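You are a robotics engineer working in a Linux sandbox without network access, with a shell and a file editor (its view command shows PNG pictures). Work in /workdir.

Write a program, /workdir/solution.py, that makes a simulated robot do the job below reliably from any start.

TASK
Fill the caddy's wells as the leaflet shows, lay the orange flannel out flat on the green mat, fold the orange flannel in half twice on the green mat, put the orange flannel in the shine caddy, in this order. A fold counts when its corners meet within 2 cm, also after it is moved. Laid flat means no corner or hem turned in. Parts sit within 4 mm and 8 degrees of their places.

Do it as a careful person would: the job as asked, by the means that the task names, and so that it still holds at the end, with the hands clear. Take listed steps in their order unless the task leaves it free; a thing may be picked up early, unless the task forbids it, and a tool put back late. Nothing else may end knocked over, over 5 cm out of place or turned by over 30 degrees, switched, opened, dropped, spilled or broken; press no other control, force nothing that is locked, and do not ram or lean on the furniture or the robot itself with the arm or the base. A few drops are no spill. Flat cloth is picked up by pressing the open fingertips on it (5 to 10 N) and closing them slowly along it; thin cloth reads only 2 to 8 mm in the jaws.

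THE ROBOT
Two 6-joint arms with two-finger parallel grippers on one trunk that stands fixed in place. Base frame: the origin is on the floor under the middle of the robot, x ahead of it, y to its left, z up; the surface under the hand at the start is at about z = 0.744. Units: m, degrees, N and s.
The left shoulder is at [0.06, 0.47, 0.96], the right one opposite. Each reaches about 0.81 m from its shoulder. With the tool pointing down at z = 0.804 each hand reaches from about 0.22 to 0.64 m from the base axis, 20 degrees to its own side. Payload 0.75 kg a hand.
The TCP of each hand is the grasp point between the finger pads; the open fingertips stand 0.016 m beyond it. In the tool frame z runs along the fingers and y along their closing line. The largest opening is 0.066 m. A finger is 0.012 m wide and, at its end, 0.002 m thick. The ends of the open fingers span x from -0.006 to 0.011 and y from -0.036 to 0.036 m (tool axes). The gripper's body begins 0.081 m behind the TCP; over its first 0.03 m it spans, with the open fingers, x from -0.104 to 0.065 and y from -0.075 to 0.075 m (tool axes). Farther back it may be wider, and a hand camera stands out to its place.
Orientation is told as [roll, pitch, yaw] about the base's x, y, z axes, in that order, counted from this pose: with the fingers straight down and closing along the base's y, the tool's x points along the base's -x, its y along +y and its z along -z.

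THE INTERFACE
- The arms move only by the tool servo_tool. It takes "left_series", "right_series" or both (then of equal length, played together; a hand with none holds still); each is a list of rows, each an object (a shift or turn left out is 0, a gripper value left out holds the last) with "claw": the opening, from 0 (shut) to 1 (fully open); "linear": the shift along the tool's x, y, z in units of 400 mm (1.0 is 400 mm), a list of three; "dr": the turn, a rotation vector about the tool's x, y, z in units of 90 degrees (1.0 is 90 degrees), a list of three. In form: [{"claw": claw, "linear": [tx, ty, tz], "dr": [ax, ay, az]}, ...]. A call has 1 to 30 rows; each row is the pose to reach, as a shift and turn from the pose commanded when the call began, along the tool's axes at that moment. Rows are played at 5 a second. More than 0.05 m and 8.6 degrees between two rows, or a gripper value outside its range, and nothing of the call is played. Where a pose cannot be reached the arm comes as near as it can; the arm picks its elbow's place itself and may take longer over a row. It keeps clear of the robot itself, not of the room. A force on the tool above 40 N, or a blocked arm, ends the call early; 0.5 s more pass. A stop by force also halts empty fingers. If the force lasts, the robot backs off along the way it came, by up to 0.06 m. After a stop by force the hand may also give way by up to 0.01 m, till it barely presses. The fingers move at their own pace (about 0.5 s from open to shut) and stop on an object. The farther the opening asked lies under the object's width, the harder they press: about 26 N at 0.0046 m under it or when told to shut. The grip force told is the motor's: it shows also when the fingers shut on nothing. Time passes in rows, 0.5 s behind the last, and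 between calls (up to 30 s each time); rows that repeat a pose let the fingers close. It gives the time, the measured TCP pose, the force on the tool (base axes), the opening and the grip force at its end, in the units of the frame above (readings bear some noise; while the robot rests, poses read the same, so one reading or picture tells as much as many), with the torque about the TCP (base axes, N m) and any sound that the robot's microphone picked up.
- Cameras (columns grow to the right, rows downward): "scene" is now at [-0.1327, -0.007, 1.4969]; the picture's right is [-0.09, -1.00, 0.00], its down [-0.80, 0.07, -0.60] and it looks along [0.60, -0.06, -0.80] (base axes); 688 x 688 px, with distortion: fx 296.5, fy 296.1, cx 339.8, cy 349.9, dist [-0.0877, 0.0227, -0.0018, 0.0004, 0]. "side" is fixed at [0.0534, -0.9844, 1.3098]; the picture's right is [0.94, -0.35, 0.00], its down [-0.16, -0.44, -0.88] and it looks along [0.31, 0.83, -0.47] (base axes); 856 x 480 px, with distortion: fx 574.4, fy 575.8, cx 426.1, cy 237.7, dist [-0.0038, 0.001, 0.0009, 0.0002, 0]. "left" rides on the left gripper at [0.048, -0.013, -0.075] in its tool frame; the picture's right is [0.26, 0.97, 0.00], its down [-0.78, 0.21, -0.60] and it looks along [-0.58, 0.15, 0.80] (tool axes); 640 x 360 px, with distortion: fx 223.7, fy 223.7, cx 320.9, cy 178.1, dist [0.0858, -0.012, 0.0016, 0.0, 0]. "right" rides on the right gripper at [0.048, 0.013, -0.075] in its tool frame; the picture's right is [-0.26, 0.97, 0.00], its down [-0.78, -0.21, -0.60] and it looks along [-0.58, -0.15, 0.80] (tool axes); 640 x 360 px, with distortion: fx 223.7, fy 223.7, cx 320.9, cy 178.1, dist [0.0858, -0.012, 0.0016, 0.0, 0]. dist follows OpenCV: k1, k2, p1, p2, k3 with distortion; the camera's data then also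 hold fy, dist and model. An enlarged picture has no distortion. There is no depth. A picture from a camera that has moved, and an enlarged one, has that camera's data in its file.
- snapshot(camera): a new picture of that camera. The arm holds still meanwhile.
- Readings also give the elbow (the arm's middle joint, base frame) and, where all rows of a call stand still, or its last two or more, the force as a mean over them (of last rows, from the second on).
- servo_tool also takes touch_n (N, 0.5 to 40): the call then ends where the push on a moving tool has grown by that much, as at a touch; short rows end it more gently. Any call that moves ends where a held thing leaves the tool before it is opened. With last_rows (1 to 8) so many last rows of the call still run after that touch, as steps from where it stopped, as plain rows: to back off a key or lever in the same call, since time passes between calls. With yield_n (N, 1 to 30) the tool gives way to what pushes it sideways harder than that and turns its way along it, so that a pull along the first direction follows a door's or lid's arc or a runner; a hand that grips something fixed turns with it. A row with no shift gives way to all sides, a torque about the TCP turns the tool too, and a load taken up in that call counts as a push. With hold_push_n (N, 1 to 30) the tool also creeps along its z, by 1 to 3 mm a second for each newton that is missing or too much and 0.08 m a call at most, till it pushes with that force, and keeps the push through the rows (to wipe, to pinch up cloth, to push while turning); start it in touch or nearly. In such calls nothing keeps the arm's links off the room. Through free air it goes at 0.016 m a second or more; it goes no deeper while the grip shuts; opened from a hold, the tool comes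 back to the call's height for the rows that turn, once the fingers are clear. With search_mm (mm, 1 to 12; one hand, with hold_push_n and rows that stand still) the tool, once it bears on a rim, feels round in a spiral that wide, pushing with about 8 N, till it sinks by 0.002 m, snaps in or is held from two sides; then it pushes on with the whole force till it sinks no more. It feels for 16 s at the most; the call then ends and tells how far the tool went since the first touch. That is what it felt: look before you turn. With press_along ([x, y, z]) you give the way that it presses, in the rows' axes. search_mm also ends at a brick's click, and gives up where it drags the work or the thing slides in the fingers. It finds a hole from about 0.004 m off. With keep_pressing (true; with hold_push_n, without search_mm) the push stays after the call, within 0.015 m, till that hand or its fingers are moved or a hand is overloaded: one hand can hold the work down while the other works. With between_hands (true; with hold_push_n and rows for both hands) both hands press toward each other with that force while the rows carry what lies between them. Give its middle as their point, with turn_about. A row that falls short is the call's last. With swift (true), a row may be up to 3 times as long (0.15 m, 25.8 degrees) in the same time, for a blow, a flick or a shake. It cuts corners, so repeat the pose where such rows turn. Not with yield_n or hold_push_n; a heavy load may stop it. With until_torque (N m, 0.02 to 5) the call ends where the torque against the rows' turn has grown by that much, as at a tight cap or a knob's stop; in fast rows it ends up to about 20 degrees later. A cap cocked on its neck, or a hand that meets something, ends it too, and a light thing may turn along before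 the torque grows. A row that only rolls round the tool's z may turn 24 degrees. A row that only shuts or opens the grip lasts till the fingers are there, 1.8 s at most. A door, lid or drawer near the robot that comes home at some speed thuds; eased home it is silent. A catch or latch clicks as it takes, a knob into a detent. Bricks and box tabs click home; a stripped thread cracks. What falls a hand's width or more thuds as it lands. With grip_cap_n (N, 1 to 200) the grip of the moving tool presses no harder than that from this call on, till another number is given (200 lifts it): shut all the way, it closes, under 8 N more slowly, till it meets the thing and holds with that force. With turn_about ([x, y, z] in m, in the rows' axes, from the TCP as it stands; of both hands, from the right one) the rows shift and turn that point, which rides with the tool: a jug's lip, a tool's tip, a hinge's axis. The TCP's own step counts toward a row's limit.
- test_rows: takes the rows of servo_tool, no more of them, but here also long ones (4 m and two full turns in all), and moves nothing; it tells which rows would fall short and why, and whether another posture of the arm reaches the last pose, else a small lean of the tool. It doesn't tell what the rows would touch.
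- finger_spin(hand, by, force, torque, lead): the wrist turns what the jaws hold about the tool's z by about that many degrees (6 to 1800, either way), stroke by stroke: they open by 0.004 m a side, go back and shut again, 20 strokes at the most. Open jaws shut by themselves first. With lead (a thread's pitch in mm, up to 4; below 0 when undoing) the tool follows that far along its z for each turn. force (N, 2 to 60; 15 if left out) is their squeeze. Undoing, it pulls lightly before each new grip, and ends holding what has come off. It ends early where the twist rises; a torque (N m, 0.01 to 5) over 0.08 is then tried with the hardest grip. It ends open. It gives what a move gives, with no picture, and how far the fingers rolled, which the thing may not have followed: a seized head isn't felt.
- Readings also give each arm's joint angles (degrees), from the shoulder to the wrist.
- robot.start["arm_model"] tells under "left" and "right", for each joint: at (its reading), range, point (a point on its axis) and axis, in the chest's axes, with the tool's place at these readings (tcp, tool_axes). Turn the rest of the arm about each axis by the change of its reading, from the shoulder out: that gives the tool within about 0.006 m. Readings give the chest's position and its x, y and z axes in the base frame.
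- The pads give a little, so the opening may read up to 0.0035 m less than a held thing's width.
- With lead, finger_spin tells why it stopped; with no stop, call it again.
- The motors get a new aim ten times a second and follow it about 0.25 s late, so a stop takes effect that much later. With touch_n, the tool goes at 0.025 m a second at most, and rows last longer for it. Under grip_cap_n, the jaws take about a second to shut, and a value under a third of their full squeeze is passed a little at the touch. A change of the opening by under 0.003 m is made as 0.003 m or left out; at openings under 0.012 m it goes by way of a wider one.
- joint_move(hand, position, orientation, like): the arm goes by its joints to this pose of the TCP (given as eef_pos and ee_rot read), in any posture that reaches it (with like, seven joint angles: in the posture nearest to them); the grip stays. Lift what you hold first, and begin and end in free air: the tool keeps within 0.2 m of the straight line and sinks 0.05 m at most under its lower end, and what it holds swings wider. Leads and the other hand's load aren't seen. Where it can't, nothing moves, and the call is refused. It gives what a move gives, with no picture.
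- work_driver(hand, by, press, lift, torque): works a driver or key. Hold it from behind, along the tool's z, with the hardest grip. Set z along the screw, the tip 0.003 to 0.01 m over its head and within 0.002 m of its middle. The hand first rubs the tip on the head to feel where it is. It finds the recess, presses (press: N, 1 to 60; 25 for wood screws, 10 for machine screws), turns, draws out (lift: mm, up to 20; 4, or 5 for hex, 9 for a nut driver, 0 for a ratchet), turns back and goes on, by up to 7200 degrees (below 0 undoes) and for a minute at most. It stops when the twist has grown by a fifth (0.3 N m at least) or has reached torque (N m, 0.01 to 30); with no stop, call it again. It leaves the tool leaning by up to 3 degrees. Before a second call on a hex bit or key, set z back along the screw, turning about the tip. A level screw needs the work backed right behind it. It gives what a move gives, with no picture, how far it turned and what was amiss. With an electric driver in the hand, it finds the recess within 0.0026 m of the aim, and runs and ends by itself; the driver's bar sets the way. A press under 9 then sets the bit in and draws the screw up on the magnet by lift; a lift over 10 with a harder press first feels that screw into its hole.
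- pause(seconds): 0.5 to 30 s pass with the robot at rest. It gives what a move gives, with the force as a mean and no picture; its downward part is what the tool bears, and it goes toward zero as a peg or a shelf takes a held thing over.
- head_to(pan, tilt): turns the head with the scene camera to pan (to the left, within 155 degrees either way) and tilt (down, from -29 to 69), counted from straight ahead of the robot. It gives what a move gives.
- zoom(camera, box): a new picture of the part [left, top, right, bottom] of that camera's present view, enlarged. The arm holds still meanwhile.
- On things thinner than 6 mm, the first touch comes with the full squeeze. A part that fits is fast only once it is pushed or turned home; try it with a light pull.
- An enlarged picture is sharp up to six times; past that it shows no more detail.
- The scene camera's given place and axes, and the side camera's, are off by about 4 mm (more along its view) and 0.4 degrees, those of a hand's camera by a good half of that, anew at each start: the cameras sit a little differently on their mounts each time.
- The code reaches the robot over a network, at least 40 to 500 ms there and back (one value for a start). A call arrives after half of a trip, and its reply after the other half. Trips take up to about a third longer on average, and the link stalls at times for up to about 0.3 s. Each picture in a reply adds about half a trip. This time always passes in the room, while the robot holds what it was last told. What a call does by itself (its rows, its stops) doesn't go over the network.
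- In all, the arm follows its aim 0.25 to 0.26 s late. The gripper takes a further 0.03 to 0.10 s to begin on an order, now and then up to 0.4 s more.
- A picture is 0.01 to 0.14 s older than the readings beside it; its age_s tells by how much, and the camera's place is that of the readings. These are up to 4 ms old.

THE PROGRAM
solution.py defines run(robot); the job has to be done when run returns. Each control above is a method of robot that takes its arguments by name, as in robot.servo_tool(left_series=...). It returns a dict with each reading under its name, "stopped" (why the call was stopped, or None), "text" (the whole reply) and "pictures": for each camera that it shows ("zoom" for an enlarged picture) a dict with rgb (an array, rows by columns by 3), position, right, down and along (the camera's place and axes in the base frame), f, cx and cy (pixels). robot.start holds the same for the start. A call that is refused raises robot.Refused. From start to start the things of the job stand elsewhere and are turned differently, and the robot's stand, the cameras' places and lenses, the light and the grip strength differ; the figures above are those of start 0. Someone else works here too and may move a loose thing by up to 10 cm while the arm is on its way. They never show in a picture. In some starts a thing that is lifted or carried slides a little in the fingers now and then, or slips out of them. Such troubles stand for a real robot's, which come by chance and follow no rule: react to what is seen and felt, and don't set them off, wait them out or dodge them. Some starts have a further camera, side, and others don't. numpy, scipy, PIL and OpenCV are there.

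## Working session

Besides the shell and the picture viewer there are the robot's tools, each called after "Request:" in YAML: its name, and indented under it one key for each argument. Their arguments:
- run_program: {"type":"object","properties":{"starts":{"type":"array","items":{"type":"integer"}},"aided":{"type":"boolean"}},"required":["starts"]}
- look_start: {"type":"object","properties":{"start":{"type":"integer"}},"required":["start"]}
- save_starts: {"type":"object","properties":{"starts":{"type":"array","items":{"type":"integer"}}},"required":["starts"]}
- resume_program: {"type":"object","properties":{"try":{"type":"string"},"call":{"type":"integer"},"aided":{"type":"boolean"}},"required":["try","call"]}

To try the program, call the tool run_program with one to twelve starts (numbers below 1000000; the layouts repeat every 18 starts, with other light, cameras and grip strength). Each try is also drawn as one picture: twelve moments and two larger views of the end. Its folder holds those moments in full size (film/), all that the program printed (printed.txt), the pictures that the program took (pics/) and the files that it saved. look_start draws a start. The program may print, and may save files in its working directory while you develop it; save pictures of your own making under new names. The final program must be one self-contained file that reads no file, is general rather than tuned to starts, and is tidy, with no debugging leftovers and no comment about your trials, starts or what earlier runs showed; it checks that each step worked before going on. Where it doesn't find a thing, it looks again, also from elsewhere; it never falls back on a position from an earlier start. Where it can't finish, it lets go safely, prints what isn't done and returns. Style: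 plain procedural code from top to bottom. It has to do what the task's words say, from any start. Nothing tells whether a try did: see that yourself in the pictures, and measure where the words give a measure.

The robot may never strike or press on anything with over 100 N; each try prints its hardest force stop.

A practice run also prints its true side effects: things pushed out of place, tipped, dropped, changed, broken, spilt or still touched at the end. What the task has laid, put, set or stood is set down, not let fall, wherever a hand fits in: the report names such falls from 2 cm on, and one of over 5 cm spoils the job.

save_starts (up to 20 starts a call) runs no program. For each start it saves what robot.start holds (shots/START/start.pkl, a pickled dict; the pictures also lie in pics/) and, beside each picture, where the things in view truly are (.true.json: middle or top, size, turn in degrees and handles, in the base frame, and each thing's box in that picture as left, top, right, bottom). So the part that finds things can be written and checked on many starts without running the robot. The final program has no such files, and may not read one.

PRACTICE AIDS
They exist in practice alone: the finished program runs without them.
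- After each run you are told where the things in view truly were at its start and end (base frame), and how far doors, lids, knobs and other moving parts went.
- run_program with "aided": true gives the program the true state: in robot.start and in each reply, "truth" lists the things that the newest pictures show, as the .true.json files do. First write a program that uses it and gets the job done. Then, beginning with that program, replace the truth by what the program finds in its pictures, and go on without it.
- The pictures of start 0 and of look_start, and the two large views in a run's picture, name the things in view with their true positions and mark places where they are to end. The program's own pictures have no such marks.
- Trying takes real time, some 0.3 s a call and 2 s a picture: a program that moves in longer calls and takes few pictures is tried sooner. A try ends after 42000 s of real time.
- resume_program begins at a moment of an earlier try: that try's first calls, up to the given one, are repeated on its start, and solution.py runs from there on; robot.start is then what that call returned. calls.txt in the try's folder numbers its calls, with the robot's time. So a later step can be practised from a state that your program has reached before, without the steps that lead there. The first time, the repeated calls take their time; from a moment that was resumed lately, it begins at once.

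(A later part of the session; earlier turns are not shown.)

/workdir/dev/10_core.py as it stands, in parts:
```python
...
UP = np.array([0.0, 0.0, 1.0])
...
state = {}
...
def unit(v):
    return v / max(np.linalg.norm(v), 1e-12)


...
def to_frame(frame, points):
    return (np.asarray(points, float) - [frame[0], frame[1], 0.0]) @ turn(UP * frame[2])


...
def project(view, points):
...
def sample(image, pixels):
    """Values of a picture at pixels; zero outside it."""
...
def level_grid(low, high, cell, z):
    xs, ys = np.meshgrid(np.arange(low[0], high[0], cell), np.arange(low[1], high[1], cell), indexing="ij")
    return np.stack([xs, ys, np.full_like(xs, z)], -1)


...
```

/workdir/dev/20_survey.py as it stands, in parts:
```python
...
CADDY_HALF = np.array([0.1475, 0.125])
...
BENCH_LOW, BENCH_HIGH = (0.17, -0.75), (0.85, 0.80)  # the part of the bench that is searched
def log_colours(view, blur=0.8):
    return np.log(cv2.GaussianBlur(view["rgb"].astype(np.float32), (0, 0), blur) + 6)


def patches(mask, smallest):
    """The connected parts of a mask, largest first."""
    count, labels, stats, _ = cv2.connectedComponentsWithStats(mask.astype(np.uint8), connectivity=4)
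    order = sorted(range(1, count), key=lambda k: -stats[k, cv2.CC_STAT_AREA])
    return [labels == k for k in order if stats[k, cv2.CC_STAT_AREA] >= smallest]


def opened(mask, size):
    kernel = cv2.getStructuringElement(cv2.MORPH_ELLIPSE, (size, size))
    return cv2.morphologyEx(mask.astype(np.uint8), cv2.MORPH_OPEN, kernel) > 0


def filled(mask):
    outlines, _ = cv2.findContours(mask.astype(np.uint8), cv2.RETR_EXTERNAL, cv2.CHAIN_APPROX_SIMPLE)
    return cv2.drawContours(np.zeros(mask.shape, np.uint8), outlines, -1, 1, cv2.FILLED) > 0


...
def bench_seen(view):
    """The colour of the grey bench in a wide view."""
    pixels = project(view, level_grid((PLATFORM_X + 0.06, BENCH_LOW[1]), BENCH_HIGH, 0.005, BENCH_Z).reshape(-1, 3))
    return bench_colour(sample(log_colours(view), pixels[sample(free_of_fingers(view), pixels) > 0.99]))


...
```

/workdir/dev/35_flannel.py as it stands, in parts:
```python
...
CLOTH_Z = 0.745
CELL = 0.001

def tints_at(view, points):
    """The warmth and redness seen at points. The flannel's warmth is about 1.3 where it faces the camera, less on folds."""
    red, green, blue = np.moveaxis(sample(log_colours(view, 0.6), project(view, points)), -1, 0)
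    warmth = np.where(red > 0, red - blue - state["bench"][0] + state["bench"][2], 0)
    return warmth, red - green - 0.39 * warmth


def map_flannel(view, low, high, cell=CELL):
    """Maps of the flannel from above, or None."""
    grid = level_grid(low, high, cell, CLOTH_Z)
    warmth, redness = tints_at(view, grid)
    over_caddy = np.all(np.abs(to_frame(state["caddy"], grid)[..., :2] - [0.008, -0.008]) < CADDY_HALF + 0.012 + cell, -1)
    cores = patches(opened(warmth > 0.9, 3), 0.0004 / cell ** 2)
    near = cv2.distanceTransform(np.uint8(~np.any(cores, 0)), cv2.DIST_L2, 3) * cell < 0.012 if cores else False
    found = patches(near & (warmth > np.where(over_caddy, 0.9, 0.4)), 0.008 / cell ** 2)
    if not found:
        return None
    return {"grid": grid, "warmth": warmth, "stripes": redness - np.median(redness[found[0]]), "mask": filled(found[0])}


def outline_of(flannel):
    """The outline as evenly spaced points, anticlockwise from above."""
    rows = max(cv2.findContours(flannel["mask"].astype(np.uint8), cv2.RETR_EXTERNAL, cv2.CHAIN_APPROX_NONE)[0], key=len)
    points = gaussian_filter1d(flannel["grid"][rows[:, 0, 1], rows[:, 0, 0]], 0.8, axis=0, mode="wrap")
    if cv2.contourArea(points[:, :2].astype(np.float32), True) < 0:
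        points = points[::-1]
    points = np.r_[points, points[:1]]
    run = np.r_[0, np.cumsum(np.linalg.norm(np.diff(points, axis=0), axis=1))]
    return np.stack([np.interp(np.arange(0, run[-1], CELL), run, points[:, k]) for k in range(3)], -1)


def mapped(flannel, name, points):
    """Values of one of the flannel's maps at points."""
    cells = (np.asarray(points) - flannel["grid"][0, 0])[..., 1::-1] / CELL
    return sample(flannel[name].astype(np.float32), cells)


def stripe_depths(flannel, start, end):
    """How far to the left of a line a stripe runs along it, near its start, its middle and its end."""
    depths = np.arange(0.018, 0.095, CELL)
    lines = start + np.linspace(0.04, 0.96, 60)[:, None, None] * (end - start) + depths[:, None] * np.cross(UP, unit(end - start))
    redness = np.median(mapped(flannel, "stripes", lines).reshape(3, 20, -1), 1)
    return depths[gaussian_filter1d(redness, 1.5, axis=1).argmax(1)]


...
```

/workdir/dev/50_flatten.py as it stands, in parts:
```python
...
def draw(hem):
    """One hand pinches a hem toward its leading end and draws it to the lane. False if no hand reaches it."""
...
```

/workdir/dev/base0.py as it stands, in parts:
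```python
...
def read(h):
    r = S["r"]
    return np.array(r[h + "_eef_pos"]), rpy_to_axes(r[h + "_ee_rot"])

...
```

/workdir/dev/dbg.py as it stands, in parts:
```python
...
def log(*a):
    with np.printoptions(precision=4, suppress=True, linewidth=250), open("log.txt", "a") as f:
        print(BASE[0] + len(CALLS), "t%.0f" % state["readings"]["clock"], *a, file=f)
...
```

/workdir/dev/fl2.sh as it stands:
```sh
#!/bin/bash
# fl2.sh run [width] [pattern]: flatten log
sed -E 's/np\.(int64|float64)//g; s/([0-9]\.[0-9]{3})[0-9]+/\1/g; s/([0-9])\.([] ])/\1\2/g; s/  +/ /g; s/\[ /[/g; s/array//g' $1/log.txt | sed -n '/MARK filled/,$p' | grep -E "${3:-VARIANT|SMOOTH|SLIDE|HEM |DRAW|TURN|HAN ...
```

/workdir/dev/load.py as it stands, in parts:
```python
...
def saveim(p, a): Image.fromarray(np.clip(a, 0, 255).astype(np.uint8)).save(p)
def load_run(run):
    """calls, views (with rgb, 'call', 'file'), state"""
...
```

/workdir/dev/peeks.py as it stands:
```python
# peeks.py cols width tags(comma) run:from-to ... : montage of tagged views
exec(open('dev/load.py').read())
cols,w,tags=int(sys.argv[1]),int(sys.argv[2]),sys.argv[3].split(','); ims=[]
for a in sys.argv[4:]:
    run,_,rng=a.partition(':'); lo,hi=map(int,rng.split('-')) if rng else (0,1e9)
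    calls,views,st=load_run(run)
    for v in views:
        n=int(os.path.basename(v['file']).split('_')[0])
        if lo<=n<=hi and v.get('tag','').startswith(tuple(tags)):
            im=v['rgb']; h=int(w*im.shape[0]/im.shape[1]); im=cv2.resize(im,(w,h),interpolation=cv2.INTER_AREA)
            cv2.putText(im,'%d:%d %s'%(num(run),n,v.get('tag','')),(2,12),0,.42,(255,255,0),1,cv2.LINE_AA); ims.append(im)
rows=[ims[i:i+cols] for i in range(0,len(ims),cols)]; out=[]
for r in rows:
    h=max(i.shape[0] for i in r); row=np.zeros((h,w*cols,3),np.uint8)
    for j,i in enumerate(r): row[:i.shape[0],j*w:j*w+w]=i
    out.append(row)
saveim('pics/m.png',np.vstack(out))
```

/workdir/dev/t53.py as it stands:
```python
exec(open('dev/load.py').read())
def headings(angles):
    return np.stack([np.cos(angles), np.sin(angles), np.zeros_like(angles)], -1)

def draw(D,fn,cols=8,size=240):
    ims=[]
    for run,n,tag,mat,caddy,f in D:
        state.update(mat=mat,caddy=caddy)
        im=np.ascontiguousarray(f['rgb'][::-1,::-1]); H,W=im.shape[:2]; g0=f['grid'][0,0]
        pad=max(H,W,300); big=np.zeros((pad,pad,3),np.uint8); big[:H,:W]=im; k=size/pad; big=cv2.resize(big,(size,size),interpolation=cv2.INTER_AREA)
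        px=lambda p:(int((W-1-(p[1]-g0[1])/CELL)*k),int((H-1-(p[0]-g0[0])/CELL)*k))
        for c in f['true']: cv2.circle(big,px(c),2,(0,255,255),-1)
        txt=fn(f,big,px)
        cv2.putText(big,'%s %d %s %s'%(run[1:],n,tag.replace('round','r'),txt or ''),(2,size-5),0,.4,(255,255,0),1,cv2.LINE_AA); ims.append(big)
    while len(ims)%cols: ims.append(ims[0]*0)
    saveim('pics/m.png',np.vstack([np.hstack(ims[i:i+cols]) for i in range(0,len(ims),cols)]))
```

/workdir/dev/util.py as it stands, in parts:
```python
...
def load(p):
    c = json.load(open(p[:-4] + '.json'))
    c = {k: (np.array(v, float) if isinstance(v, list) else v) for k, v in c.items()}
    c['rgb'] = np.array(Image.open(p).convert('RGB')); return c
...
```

```bash
cd /workdir && for s in 14 22 26; do echo "== $s"; dev/fl2.sh runs/075_start$s 120 "SMOOTH|DRAW|TURN|HANG OUT|CLOTH look|SHORT|STOP|FREE"; done; python3 dev/peeks.py 6 260 "look round" runs/075_start14 runs/075_start22 runs/075_start26; cat dev/t57.py dev/t52.py
```

```text
== 14
223 round0 A 0.430 S [170 182 198 191] G [21 27 32 36] N 70 [12 23 22 -41 15 -44 170] 0.37
223 DRAW left [0.411 0.358 0.745 ] -26 [0.330 0.036 0.774 ]
241 round1 A 0.747 S [217 326 257 226] G [61 5 10 0] N 36 [3 2 20 -4 -3 -36 244] 0.73
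241 DRAW left [0.272 0.225 0.745 ] -140 [0.330 0.036 0.774 ]
259 round2 A 0.705 S [310 255 250 150] G [14 38 22 22] N 30 [9 14 23 24 17 30 255] 0.68
259 DRAW left [0.308 0.231 0.745 ] -167 [0.330 0.036 0.774 ]
276 round3 A 0.515 S [298 136 201 195] G [17 0 12 9] N 39 [26 8 21 -39 -32 -32 258] 0.51
276 TURN 46 18 0.201
299 round4 A 0.320 S [148 200 305 138] G [2 60 1 22] N 20 [6 1 20 18 -17 14 251] 0.26
299 HANG OUT left [0.529 0.203 0.745]
326 round5 A 0.276 S [70 169 433 232] G [2 56 110 2] N 46 [14 17 15 -46 15 3 272] 0.31
326 TURN 46 18 0.159
== 22
245 round0 A 0.332 S [116 158 249 146] G [10 39 42 13] N 55 [16 23 20 11 14 -46 191] 0.29
245 DRAW left [0.579 0.204 0.745 ] -74 [0.373 -0.040 0.774 ]
263 round1 A 0.460 S [111 204 190 255] G [1 21 27 3] N 79 [9 17 21 30 30 -41 158] 0.46
263 DRAW left [0.352 0.056 0.745 ] -147 [0.373 -0.040 0.774 ]
281 round2 A 0.460 S [130 225 165 258] G [1 12 22 12] N 83 [21 12 22 0 28 -46 151] 0.48
281 TURN 18 18 0.183
304 round3 A 0.498 S [209 109 233 237] G [3 21 7 19] N 32 [21 0 18 7 0 -4 224] 0.39
304 DRAW left [0.479 -0.066 0.745 ] -34 [0.374 0.039 0.774 ]
322 round4 A 0.462 S [218 132 182 341] G [4 1 4 79] N 48 [3 4 4 -7 -8 -9 202] 0.43
322 TURN 18 18 0.158
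331 STOP row 6 (right hand): the held thing left the tool; the commanded pose is now the measured one
341 FREE [-0.002 0.021 0.103 -0.137 ] flaw 0.055
346 FREE [-0.006 0.043 0.065 -0.150] flaw 0.044
354 round5 A 0.657 S [187 273 220 201] G [3 9 15 10] N 42 [4 16 16 5 4 7 210] 0.61
354 DRAW left [0.441 0.065 0.745 ] -167 [0.373 -0.040 0.774 ]
== 26
257 round0 A 0.274 S [161 117 117 147] G [22 1 19 19] N 68 [15 10 48 -9 -32 -37 173] 0.39
257 DRAW left [0.593 0.414 0.745 ] 164 [0.329 -0.040 0.774 ]
277 round1 A 0.300 S [99 160 194 153] G [21 12 17 10] N 65 [7 10 28 -1 1 17 176] 0.33
277 DRAW left [0.277 0.013 0.745 ] -64 [0.329 -0.040 0.774 ]
295 round2 A 0.264 S [75 128 253 195] G [15 29 58 16] N 52 [19 5 17 14 15 3 195] 0.3
295 DRAW left [0.298 0.026 0.745 ] -69 [0.329 -0.040 0.774 ]
313 round3 A 0.308 S [189 158 140 136] G [4 21 0 20] N 88 [10 9 22 12 -6 -15 145] 0.36
313 DRAW left [0.349 0.063 0.745 ] 175 [0.329 -0.040 0.774 ]
332 round4 A 0.287 S [157 91 149 189] G [3 12 26 16] N 66 [10 12 21 24 5 -13 176] 0.33
332 HANG OUT right [0.412 -0.106 0.745]
351 round5 A 0.233 S [282 175 159 273] G [0 96 9 143] N 59 [14 7 15 -13 -25 0 186] 0.24
351 DRAW left [0.335 0.028 0.745 ] -86 [0.329 -0.040 0.774 ]
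__name__,_n='x',__name__
exec(open('dev/t53.py').read())
def show_hems(f,im,px):
    shown=find_hems(f)[:2]
    for h,c in list(zip(shown,((0,255,0),(90,90,255))))[::-1]:
        cv2.polylines(im,[np.array([px(p) for p in h])],False,c,2,cv2.LINE_AA)
    return ' '.join('%.2f'%s for s in state['scores'][:2])
if _n=='__main__':
    D=pickle.load(open('/tmp/states.pkl','rb'))
    draw([d for d in D if d[2]=='round0'],show_hems,7,240)
exec(open('dev/load.py').read())
def flannel_of(v,st):
    state.update({k:st[k] for k in ('mat','caddy','bench')})
    rough=map_flannel(v,BENCH_LOW,BENCH_HIGH,0.003)
    p=rough['grid'][rough['mask']]
    return describe(map_flannel(v,p.min(0)-.025,p.max(0)+.025))
if __name__=='__main__':
    D=[]
    for run in sorted(glob.glob('runs/07[12]_*')):
        calls,views,st=load_run(run)
        for v in views:
            if v.get('tag','').startswith(('look round','look drag')):
                try: f=flannel_of(v,st)
                except Exception as e: print(run,v['tag'],e); continue
                f['rgb']=sample(v['rgb'],project(v,f['grid'])); t=v['truth']
                f['true']=np.array(t['orange flannel']['own_corners'])+np.r_[st['mat'][:2]-t['green mat']['top'][:2],0]
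                f['true']=on_level(v,project(v,f['true']),CLOTH_Z)
                for k in ('warmth','stripes','grid'): f[k]=f[k].astype(np.float32)
                D.append((run[5:8],num(run),v['tag'][5:],st['mat'],st['caddy'],f))
    pickle.dump(D,open('/tmp/states.pkl','wb')); print(len(D))
```

View /workdir/pics/m.png

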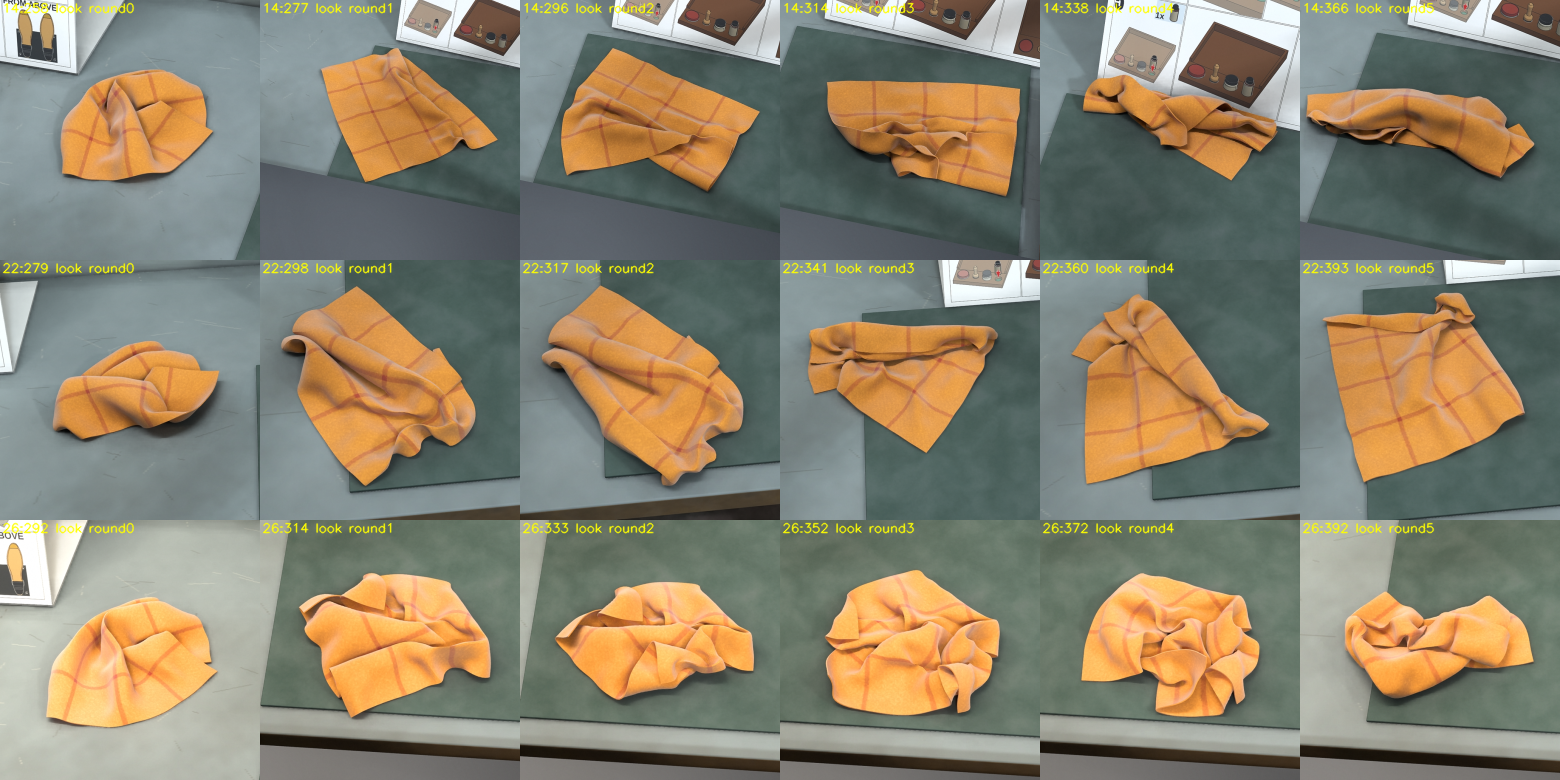

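```bash
cd /workdir && grep -n "def log_colours" -A12 dev/20_survey.py; grep -n "def bench_seen" -A10 dev/20_survey.py; cat dev/t53.py; cat > dev/t63.py <<'E'
exec(open('dev/load.py').read())
for run in sorted(glob.glob('runs/07[25]_*')):
    calls,views,st=load_run(run); state.update({k:st[k] for k in ('mat','caddy','bench')})
    out=[]
    for v in views:
        if v.get('tag','') in ('look round0','look round2'):
            im=v['rgb'].reshape(-1,3).astype(float); m=(im[:,0]>1.25*im[:,2]+20)&(im[:,0]>150)
            L=log_colours(v,.6).reshape(-1,3)[m]-state['bench']
            out.append('%s w %.2f gb %.2f rg %.2f clip %.2f'%(np.median(im[m],0).astype(int),np.median(L[:,0]-L[:,2]),np.median(L[:,1]-L[:,2]),np.median(L[:,0]-L[:,1]),(im[m,0]>250).mean()))
    print(run[5:],np.exp(state['bench']).round(2),' | '.join(out))
E
python3 dev/t63.py
```

```text
13:def log_colours(view, blur=0.8):
14-    return np.log(cv2.GaussianBlur(view["rgb"].astype(np.float32), (0, 0), blur) + 6)
15-
16-
17-def patches(mask, smallest):
18-    """The connected parts of a mask, largest first."""
19-    count, labels, stats, _ = cv2.connectedComponentsWithStats(mask.astype(np.uint8), connectivity=4)
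20-    order = sorted(range(1, count), key=lambda k: -stats[k, cv2.CC_STAT_AREA])
21-    return [labels == k for k in order if stats[k, cv2.CC_STAT_AREA] >= smallest]
22-
23-
24-def opened(mask, size):
25-    kernel = cv2.getStructuringElement(cv2.MORPH_ELLIPSE, (size, size))
41:def bench_seen(view):
42-    """The colour of the grey bench in a wide view."""
43-    pixels = project(view, level_grid((PLATFORM_X + 0.06, BENCH_LOW[1]), BENCH_HIGH, 0.005, BENCH_Z).reshape(-1, 3))
44-    return bench_colour(sample(log_colours(view), pixels[sample(free_of_fingers(view), pixels) > 0.99]))
45-
46-
47-def spot_mat(view):
48-    """The rough frame of the mat: a dark green square of the right size, whose near edge may be hidden."""
49-    cell = 0.003
50-    grid = level_grid(BENCH_LOW, BENCH_HIGH, cell, MAT_Z)
51-    colours = sample(log_colours(view), project(view, grid))
exec(open('dev/load.py').read())
def headings(angles):
    return np.stack([np.cos(angles), np.sin(angles), np.zeros_like(angles)], -1)

def draw(D,fn,cols=8,size=240):
    ims=[]
    for run,n,tag,mat,caddy,f in D:
        state.update(mat=mat,caddy=caddy)
        im=np.ascontiguousarray(f['rgb'][::-1,::-1]); H,W=im.shape[:2]; g0=f['grid'][0,0]
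        pad=max(H,W,300); big=np.zeros((pad,pad,3),np.uint8); big[:H,:W]=im; k=size/pad; big=cv2.resize(big,(size,size),interpolation=cv2.INTER_AREA)
        px=lambda p:(int((W-1-(p[1]-g0[1])/CELL)*k),int((H-1-(p[0]-g0[0])/CELL)*k))
        for c in f['true']: cv2.circle(big,px(c),2,(0,255,255),-1)
        txt=fn(f,big,px)
        cv2.putText(big,'%s %d %s %s'%(run[1:],n,tag.replace('round','r'),txt or ''),(2,size-5),0,.4,(255,255,0),1,cv2.LINE_AA); ims.append(big)
    while len(ims)%cols: ims.append(ims[0]*0)
    saveim('pics/m.png',np.vstack([np.hstack(ims[i:i+cols]) for i in range(0,len(ims),cols)]))
072_start1 [118.65 121.99 116.67] [208 133  64] w 1.11 gb 0.62 rg 0.47 clip 0.00 | [209 133  62] w 1.13 gb 0.66 rg 0.46 clip 0.00
072_start11 [132.5  143.64 144.92] [226 155  73] w 1.17 gb 0.67 rg 0.47 clip 0.00 | [191 125  64] w 1.13 gb 0.63 rg 0.49 clip 0.00
072_start12 [140.77 138.62 126.87] [212 131  56] w 1.16 gb 0.69 rg 0.46 clip 0.00 | [220 139  64] w 1.07 gb 0.65 rg 0.42 clip 0.00
072_start14 [142.65 157.33 159.77] [227 157  76] w 1.16 gb 0.66 rg 0.47 clip 0.00 | [202 137  70] w 1.15 gb 0.66 rg 0.48 clip 0.00
072_start16 [120.76 129.22 123.72] [191 127  55] w 1.21 gb 0.68 rg 0.49 clip 0.00 | [168 108  47] w 1.22 gb 0.72 rg 0.51 clip 0.00
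072_start19 [116.68 127.69 127.53] [189 126  63] w 1.13 gb 0.63 rg 0.49 clip 0.00 | [199 134  66] w 1.13 gb 0.65 rg 0.47 clip 0.00
072_start20 [186.12 186.19 170.29] 
072_start22 [140.21 154.89 156.45] [220 149  71] w 1.20 gb 0.70 rg 0.48 clip 0.00 | [214 148  75] w 1.11 gb 0.63 rg 0.47 clip 0.00
072_start3 [104.2  111.92 109.15] [165 109  52] w 1.14 gb 0.65 rg 0.49 clip 0.00 | [171 112  52] w 1.16 gb 0.68 rg 0.48 clip 0.00
072_start5 [118.17 124.68 117.83] [203 132  57] w 1.19 gb 0.68 rg 0.49 clip 0.00 | [176 112  52] w 1.17 gb 0.66 rg 0.50 clip 0.00
072_start7 [125.34 128.34 113.12] [207 130  52] w 1.22 gb 0.70 rg 0.48 clip 0.00 | [196 128  54] w 1.15 gb 0.65 rg 0.48 clip 0.00
072_start9 [123.86 126.98 121.14] [204 130  61] w 1.11 gb 0.62 rg 0.48 clip 0.00 | [179 110  52] w 1.17 gb 0.67 rg 0.50 clip 0.00
075_start1 [127.87 132.2  126.57] [208 133  64] w 1.11 gb 0.62 rg 0.48 clip 0.00 | [208 133  63] w 1.13 gb 0.66 rg 0.47 clip 0.00
075_start12 [142.5  140.96 129.24] [212 131  56] w 1.16 gb 0.69 rg 0.46 clip 0.00 | [209 132  61] w 1.09 gb 0.65 rg 0.44 clip 0.00
075_start14 [145.55 160.58 163.92] [227 157  76] w 1.16 gb 0.66 rg 0.47 clip 0.00 | [203 137  67] w 1.19 gb 0.70 rg 0.48 clip 0.00
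075_start16 [120.57 129.1  123.6 ] [191 127  55] w 1.21 gb 0.68 rg 0.49 clip 0.00 | [175 112  52] w 1.18 gb 0.69 rg 0.49 clip 0.00
075_start19 [119.56 130.87 130.68] [189 126  63] w 1.13 gb 0.63 rg 0.49 clip 0.00 | [188 125  64] w 1.13 gb 0.64 rg 0.48 clip 0.00
075_start20 [161.81 159.31 140.76] [234 146  66] w 1.06 gb 0.62 rg 0.44 clip 0.00 | [243 161  77] w 0.96 gb 0.57 rg 0.38 clip 0.00
075_start22 [140.25 154.84 156.33] [220 149  71] w 1.20 gb 0.70 rg 0.48 clip 0.00 | [216 150  76] w 1.12 gb 0.63 rg 0.47 clip 0.00
075_start24 [131.94 132.   113.86] [213 133  53] w 1.18 gb 0.68 rg 0.48 clip 0.00 | [213 131  52] w 1.17 gb 0.69 rg 0.47 clip 0.00
075_start26 [184.99 188.7  177.76] [255 194 107] w 0.78 gb 0.49 rg 0.28 clip 0.87 | [254 176  87] w 0.96 gb 0.58 rg 0.37 clip 0.73
075_start28 [126.25 133.51 127.08] [203 131  58] w 1.21 gb 0.69 rg 0.49 clip 0.00 | [197 126  58] w 1.14 gb 0.65 rg 0.49 clip 0.00
075_start31 [142.21 143.32 131.41] [215 132  53] w 1.23 gb 0.69 rg 0.50 clip 0.00 | [231 145  63] w 1.15 gb 0.67 rg 0.47 clip 0.01
075_start5 [123.32 130.6  123.34] [203 132  57] w 1.20 gb 0.68 rg 0.49 clip 0.00 | [184 116  52] w 1.18 gb 0.68 rg 0.50 clip 0.00
```

```bash
cd /workdir && python3 - <<'E'
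import re
p='dev/35_flannel.py'; s=open(p).read()
old=s[s.index('def tints_at'):s.index('def outline_of')]
new='''def tints_at(view, points):
    """The warmth, redness and glow seen at points. The flannel's warmth is over 1 where it faces the camera, less on folds."""
    colours = sample(log_colours(view, 0.6), project(view, points))
    red, green, blue = np.moveaxis(np.where(colours > 0, colours - state["bench"], 0), -1, 0)
    redness = red - green - 0.39 * (red - blue)
    red = np.where(colours[..., 0] > math.log(256), np.maximum(red, green + 0.7 * (green - blue)), red)  # overexposed
    return red - blue, redness, 1.8 * red - blue


def map_flannel(view, low, high, cell=CELL):
    """Maps of the flannel from above, or None."""
    grid = level_grid(low, high, cell, CLOTH_Z)
    warmth, redness, glow = tints_at(view, grid)
    over_caddy = np.all(np.abs(to_frame(state["caddy"], grid)[..., :2] - [0.008, -0.008]) < CADDY_HALF + 0.012 + cell, -1)
    cores = patches(opened(glow > 1.0, 3), 0.0004 / cell ** 2)
    near = cv2.distanceTransform(np.uint8(~np.any(cores, 0)), cv2.DIST_L2, 3) * cell < 0.012 if cores else False
    found = patches(near & np.where(over_caddy, glow > 1.0, warmth > 0.4), 0.008 / cell ** 2)
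    if not found:
        return None
    return {"grid": grid, "warmth": warmth, "stripes": redness - np.median(redness[found[0]]), "mask": filled(found[0])}


'''
open(p,'w').write(s.replace(old,new))
E
cat > dev/t64.py <<'E'
exec(open('dev/load.py').read())
ims=[]
for run in ['runs/075_start26','runs/075_start20','runs/072_start3','runs/075_start16','runs/075_start14','runs/075_start31']:
    calls,views,st=load_run(run); state.update({k:st[k] for k in ('mat','caddy','bench')})
    for i,v in enumerate(views):
        if v.get('tag','') in ('look round0','look round2'):
            w=views[i-1]; state['bench']=bench_seen(w)
            g=level_grid(BENCH_LOW,BENCH_HIGH,.003,CLOTH_Z); wa,re_,gl=tints_at(w,g)
            im=sample(w['rgb'],project(w,g))//2
            for t,c in ((.8,(0,0,255)),(.9,(0,255,0)),(1.0,(255,0,0)),(1.1,(255,255,0)),(1.2,(255,255,255))): im[gl>t]=c
            ims.append(im[::-1,::-1])
saveim('pics/m.png',np.vstack([np.hstack(ims[i:i+3]) for i in range(0,len(ims),3)]))
E
python3 dev/t64.py
```

```text
(no output)
```

View /workdir/pics/m.png

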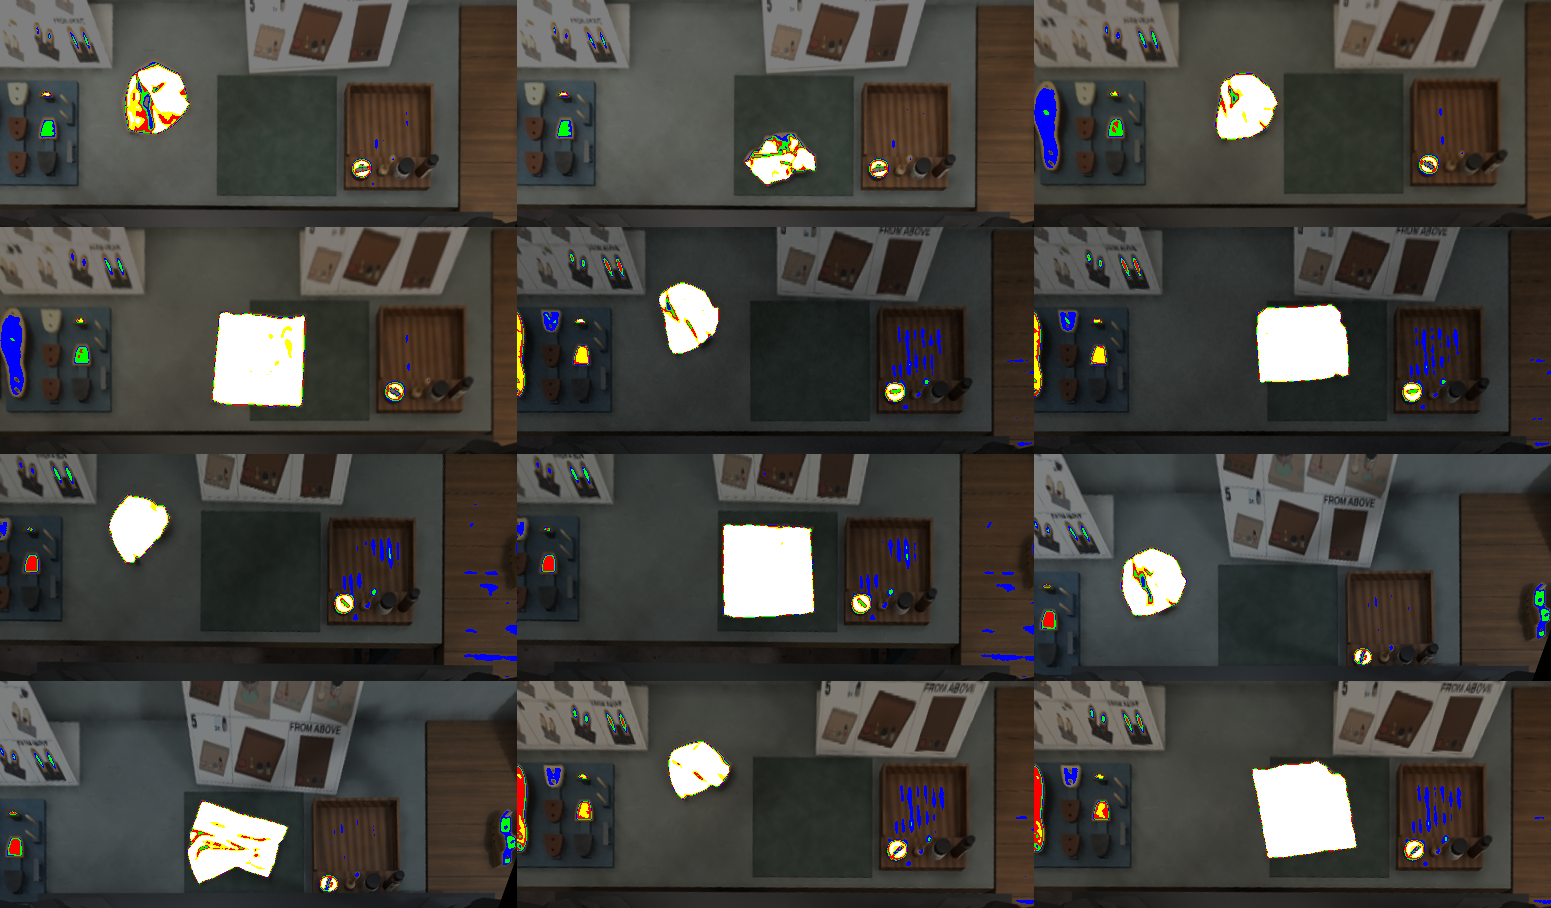

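```bash
cd /workdir && python3 - <<'E'
p='dev/35_flannel.py'; s=open(p).read()
s=s.replace('''    return {"grid": grid, "warmth": warmth, "stripes": redness - np.median(redness[found[0]]), "mask": filled(found[0])}''','''    mask = max(found, key=lambda patch: np.maximum(glow[patch] - 1.1, 0).sum())
    return {"grid": grid, "warmth": warmth, "stripes": redness - np.median(redness[mask]), "mask": filled(mask)}''')
open(p,'w').write(s)
p='dev/t52.py'; s=open(p).read()
s=s.replace("glob.glob('runs/07[12]_*')","glob.glob('runs/%s_*'%sys.argv[1])").replace("('look round','look drag')","('look round','look drag','look first','look second','look carried')")
s=s.replace("f['true']=on_level","f['true3']=f['true']; f['open']=t['orange flannel']['lies_open']; f['true']=on_level")
open(p,'w').write(s)
E
python3 dev/t52.py 075; cat > dev/t65.py <<'E'
__name__='y'
exec(open('dev/t57.py').read())
D=pickle.load(open('/tmp/states.pkl','rb'))
draw([d for d in D if d[2].startswith('round') and d[5]['open']<.85 and (d[2]!='round0' or d[1] in (22,26,20))],show_hems,8,200)
E
python3 dev/t65.py
```

```text
75
```

View /workdir/pics/m.png

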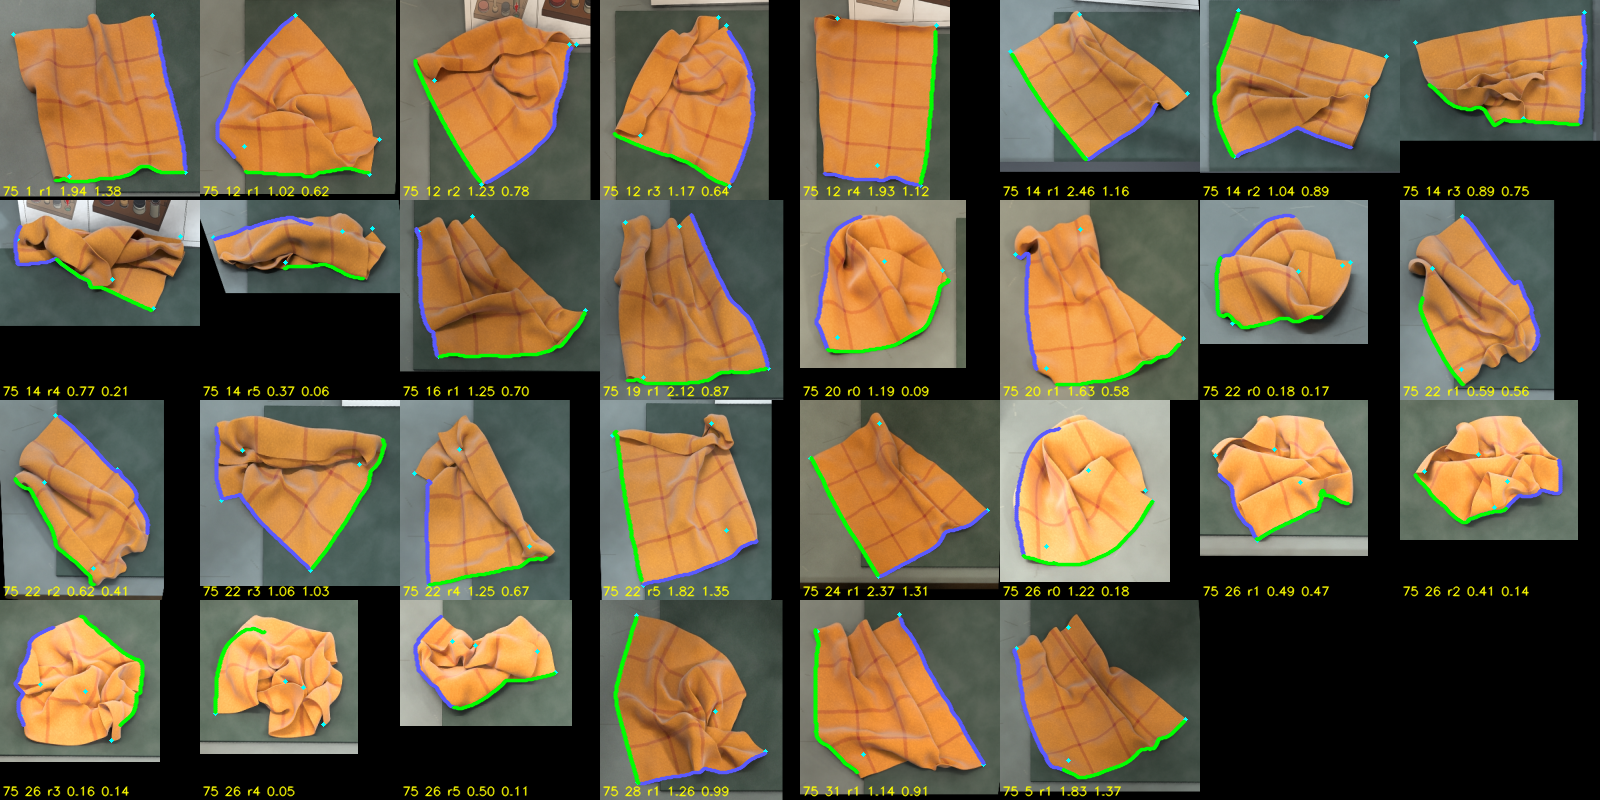

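```bash
cd /workdir && cp dev/50_flatten.py dev/old_flatten5.py && cp dev/45_hems.py dev/old_hems2.py && cp dev/60_fold.py dev/old_fold10.py
cat > dev/t66.py <<'E'
exec(open('dev/t53.py').read())
D=pickle.load(open('/tmp/states.pkl','rb'))
def sd2(flannel,start,end):
    depths = np.arange(0.011, 0.102, CELL)
    lines = start + np.linspace(0.04, 0.96, 60)[:, None, None] * (end - start) + depths[:, None] * np.cross(UP, unit(end - start))
    redness = gaussian_filter1d(mapped(flannel, "stripes", lines), 1.0, axis=1)
    contrast = redness[:, 7:-7] - np.maximum(redness[:, :-14], redness[:, 14:])
    c=np.clip(contrast, -0.02, 0.15).reshape(3, 20, -1).mean(1)
    return depths[7:-7][c.argmax(1)], c.max(1)
for run,n,tag,mat,caddy,f in D:
    if tag.startswith(('first','second')) or f['open']>.93:
        a=stripe_depths(f,*f['box'][1:3]); b,c=sd2(f,*f['box'][1:3])
        if tag.startswith('first') or np.abs(a-b).max()>.002: print(n,tag,(a*1000).round(),(b*1000).round(),c.round(2))
E
python3 dev/t66.py
```

```text
1 first_fold [34. 36. 67.] [54. 37. 67.] [0.06 0.06 0.09]
16 first_fold [65. 66. 67.] [66. 66. 67.] [0.12 0.12 0.08]
16 second_fold [72. 60. 70.] [72. 60. 59.] [0.05 0.09 0.03]
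19 first_fold [65. 63. 58.] [65. 63. 59.] [0.12 0.12 0.09]
20 first_fold [67. 68. 31.] [67. 68. 66.] [0.1  0.1  0.09]
24 first_fold [60. 60. 58.] [60. 60. 58.] [0.08 0.1  0.12]
5 first_fold [69. 69. 67.] [69. 69. 67.] [0.11 0.12 0.1 ]
```

```bash
cd /workdir && python3 dev/peeks.py 3 520 "look first" runs/075_start1 runs/075_start5 runs/075_start19 runs/075_start20 runs/075_start24 runs/075_start16; grep -h "CLOTH look first" runs/075_start{1,5,19,20,24,16}/log.txt | sed -E 's/.*\] (0\.[0-9]+ \[\[)/\1/; s/ sides.*//'
```

```text
0.49 [[0.336, 0.024, 0.757], [0.326, -0.239, 0.75], [0.332, -0.246, 0.745], [0.34, 0.029, 0.745]] top 0.763
0.51 [[0.314, 0.219, 0.758], [0.292, -0.039, 0.769], [0.284, -0.057, 0.745], [0.3, 0.215, 0.745]] top 0.769
0.51 [[0.312, 0.034, 0.745], [0.327, -0.232, 0.761], [0.339, -0.241, 0.752], [0.325, 0.033, 0.747]] top 0.766
0.51 [[0.296, 0.026, 0.758], [0.308, -0.242, 0.752], [0.294, -0.245, 0.745], [0.291, 0.027, 0.745]] top 0.764
0.49 [[0.328, 0.093, 0.745], [0.329, 0.087, 0.763], [0.31, -0.178, 0.746], [0.319, -0.177, 0.745]] top 0.763
0.49 [[0.311, 0.177, 0.752], [0.327, -0.094, 0.749], [0.321, -0.097, 0.748], [0.318, 0.175, 0.745]] top 0.762
```

View /workdir/pics/m.png

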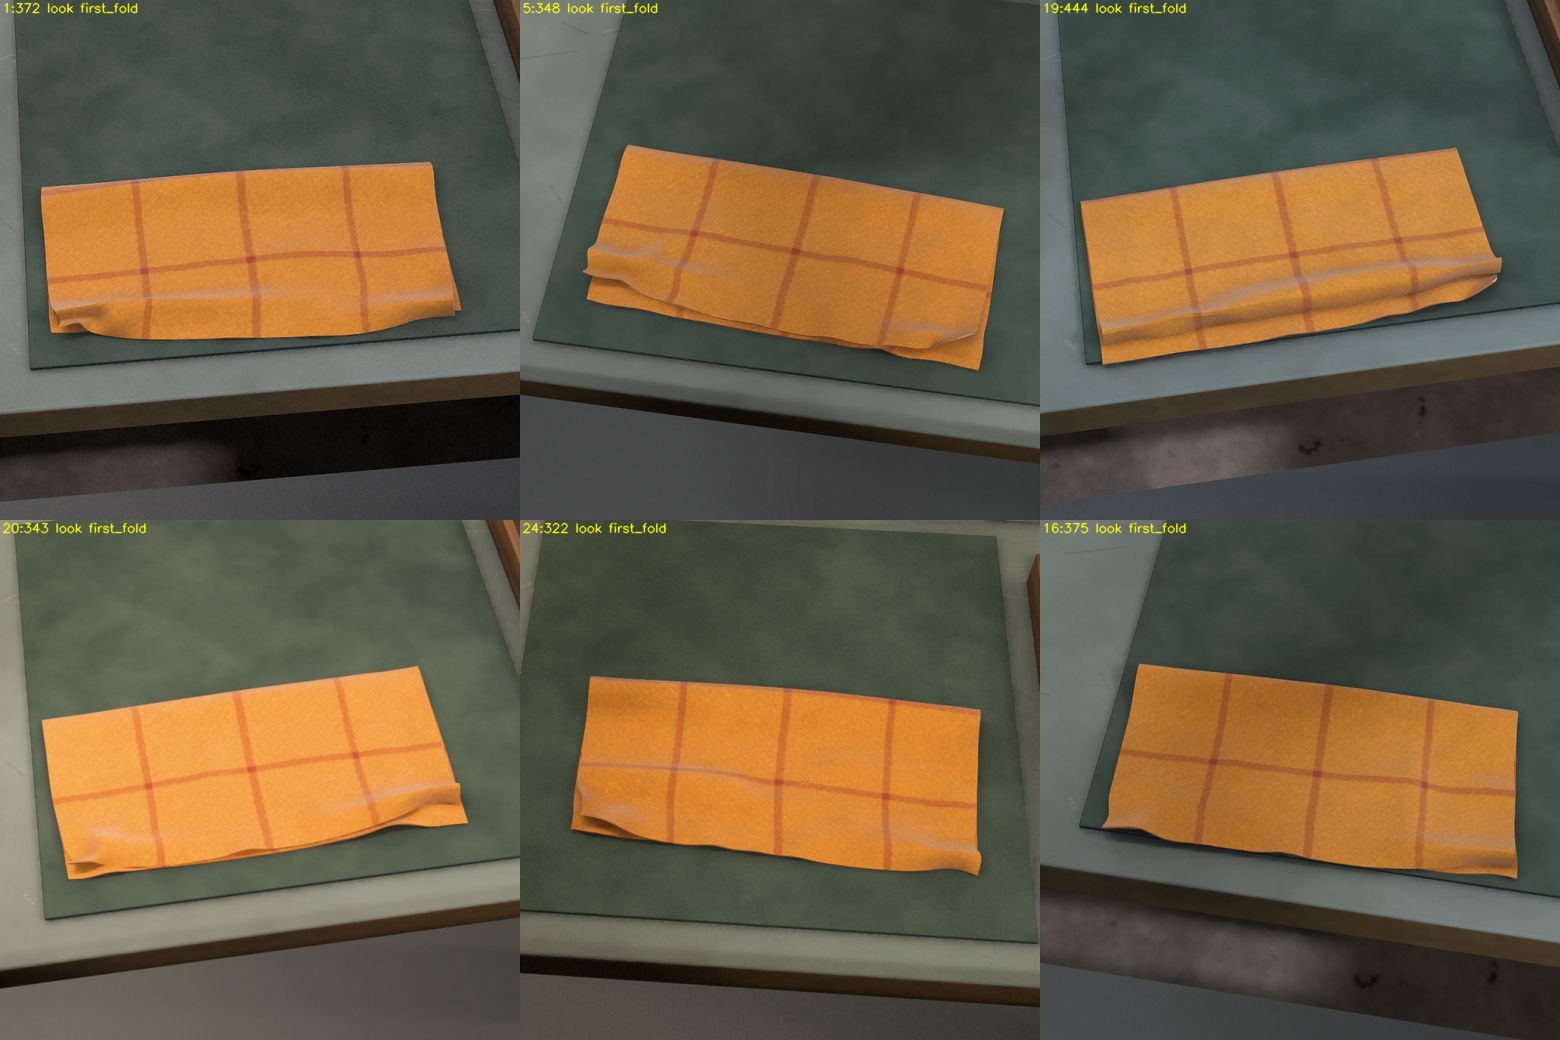

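```bash
cd /workdir && for s in 1 5 12 16 19 20 24 28 31; do echo -n "$s: "; grep -h " FREE " runs/075_start$s/log.txt | sed -E 's/.*FREE //; s/ +/ /g' | awk '{gsub(/[][]/,""); printf "(%d %d|%d %d f%d) ", $1*1000,$2*1000,$3*1000,$4*1000,$6*1000}'; echo; done; cat dev/dry.py | head -60; grep -n "MAT_HALF =\|CADDY_HALF =\|BENCH_LOW" dev/20_survey.py | head -3
```

```text
1: (-13 164|3 -107 f8) (6 135|5 -140 f4) 
5: (-5 157|-3 -113 f7) (-1 140|-15 -133 f3) 
12: (14 89|-5 -85 f66) (12 88|-6 -86 f66) (6 147|-5 -115 f8) 
16: (-11 154|2 -116 f8) (-13 130|-5 -143 f6) 
19: (20 146|2 -87 f25) (-7 165|3 -101 f15) (1 124|28 -149 f4) (-14 137|-8 -136 f17) (-20 139|-10 -135 f16) (-8 144|-2 -130 f17) (-11 137|-1 -138 f13) 
20: (3 164|-9 -108 f7) (-9 133|-4 -140 f5) 
24: (-5 113|-12 -159 f5) (11 157|-5 -114 f5) 
28: (-7 122|3 -143 f17) (-1 127|7 -141 f17) (-19 145|-5 -127 f13) (-13 137|12 -134 f8) 
31: (0 97|30 -171 f4) 
# kinematic dry run of the cloth steps on all mats
exec(open('/workdir/dev/load.py').read())
exec([l for l in open('/workdir/dev/dbg.py') if l.startswith('STYLE')][0])
def log(*a): pass
def peek(*a): pass
def show(*a): pass
def mark(*a): pass
def cloth(*a): pass
def cloth_now(): return np.zeros((4,3))
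TRACE=[]; W={h:0.066 for h in HANDS}; CLASH=[]
def play(aims, claws=None, **o):
    for h,p in aims.items():
        for pose in p: TRACE.append((h,joints_of(h,*pose),pose))
        state['aim'][h]=p[-1]
        if claws and h in claws: W[h]=max(claws[h][-1]*FULL_OPENING,0.003)
    CLASH.append(not apart(state['goal']))
    return {'stopped':None}
def hand_pose(h): return state['goal'][h]
def opening(h): return W[h]
def thickness(h): return 0.0036
def reset_aim(h): pass
def take_stock(h): pass
def covered(p): return 0
_carrying=carrying; SHORT=[]
def carrying(hand, point, *a, **k):
    p=_carrying(hand, point, *a, **k); SHORT.append(np.linalg.norm(p[0]+p[1]@FINGERTIP-point)); return p
def setup(n, seed=0):
    t=truth_of(n); m=t['green mat']['top']; rng=np.random.default_rng(seed)
    state.update(mat=np.array([m[0],m[1],0.0]),caddy=np.array([m[0]-.01,m[1]-.325,0.0]),errors={h:np.r_[rng.normal(0,.03,6)*(seed>0),np.zeros(24)] for h in HANDS},trim={h:np.zeros(6) for h in HANDS},going={h:np.zeros(6) for h in HANDS},goal={},aim={},slant={h:0. for h in HANDS},push={h:0. for h in HANDS},astray=set())
    for h in HANDS:
        W[h]=0.066
        f=math.radians(35)*SIDE[h]; state['goal'][h]=state['aim'][h]=(at_height(SHOULDER[h]+.27*heading(f),1.06),tool_axes(f))
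def report(tag):
    out=''
    for h in HANDS:
        q=np.degrees([x[1] for x in TRACE if x[0]==h])
        if len(q): out+=' %s q2<%3.0f q4 %4.0f..%3.0f q5 %3.0f..%3.0f q6 %4.0f..%3.0f j%3.0f x%.3f'%(h[0],q[:,1].max(),q[:,3].min(),q[:,3].max(),q[:,4].min(),q[:,4].max(),q[:,5].min(),q[:,5].max(),np.abs(np.diff(q,axis=0)).max(),min(x[2][0][0] for x in TRACE if x[0]==h))
    print(tag,out,'short %.0f'%(1000*max(SHORT,default=0)),'clash',sum(CLASH)); TRACE.clear(); SHORT.clear(); CLASH.clear()
def rect(frame,d,w):
    g=level_grid(np.array(frame[:2])-.22,np.array(frame[:2])+.22,CELL,CLOTH_Z); l=np.abs(to_frame(frame,g))
    return describe({'grid':g,'mask':(l[...,0]<d/2)&(l[...,1]<w/2),'stripes':1.0*(np.abs(l[...,0]-d/2+.064)<.002),'warmth':l[...,0]*0+1.3})
def scene_zoom(r): return None
VIEWS=[[0,{}]]
def map_flannel(v,lo,hi): return rect(((lo[0]+hi[0])/2-.03+.06,(lo[1]+hi[1])/2,0),.12,.27)
_pr=pressing; PIT=[]
def pressing(hand,point,facing,pitch=0,*a):
    p=_pr(hand,point,facing,pitch,*a); PIT.append(None if p is None else round(np.degrees(attitude(p[1])[1])@heading(facing))); return p
def quarter():
    x,y,yaw=fold_place(); return rect((x+.0675,y-SIDE[folding_hand()]*.0675,yaw),.135,.135)
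SEEN=[None]
def seen(tag): return SEEN[0],None
MATS=(0,1,2,3,6,11,5,12,14,16)
if __name__=='__main__':
  for name in sys.argv[2:]:
    for n in MATS:
        setup(n,int(sys.argv[1]))
        try:
            if name=='f1': first_fold(rect(work_place(),.27,.27))
            if name=='smooth': print(smooth(rect(lane()+[.12,0,0],.24,.27)),end=' ')
            if name=='turn': print(turn_over(np.linspace(from_frame(lane(),[.05,.14,CLOTH_Z]),from_frame(lane(),[.05,-.1,CLOTH_Z]),240)),end=' '); release()
5:MAT_HALF = 0.18
6:CADDY_HALF = np.array([0.1475, 0.125])
10:BENCH_LOW, BENCH_HIGH = (0.17, -0.75), (0.85, 0.80)  # the part of the bench that is searched
```

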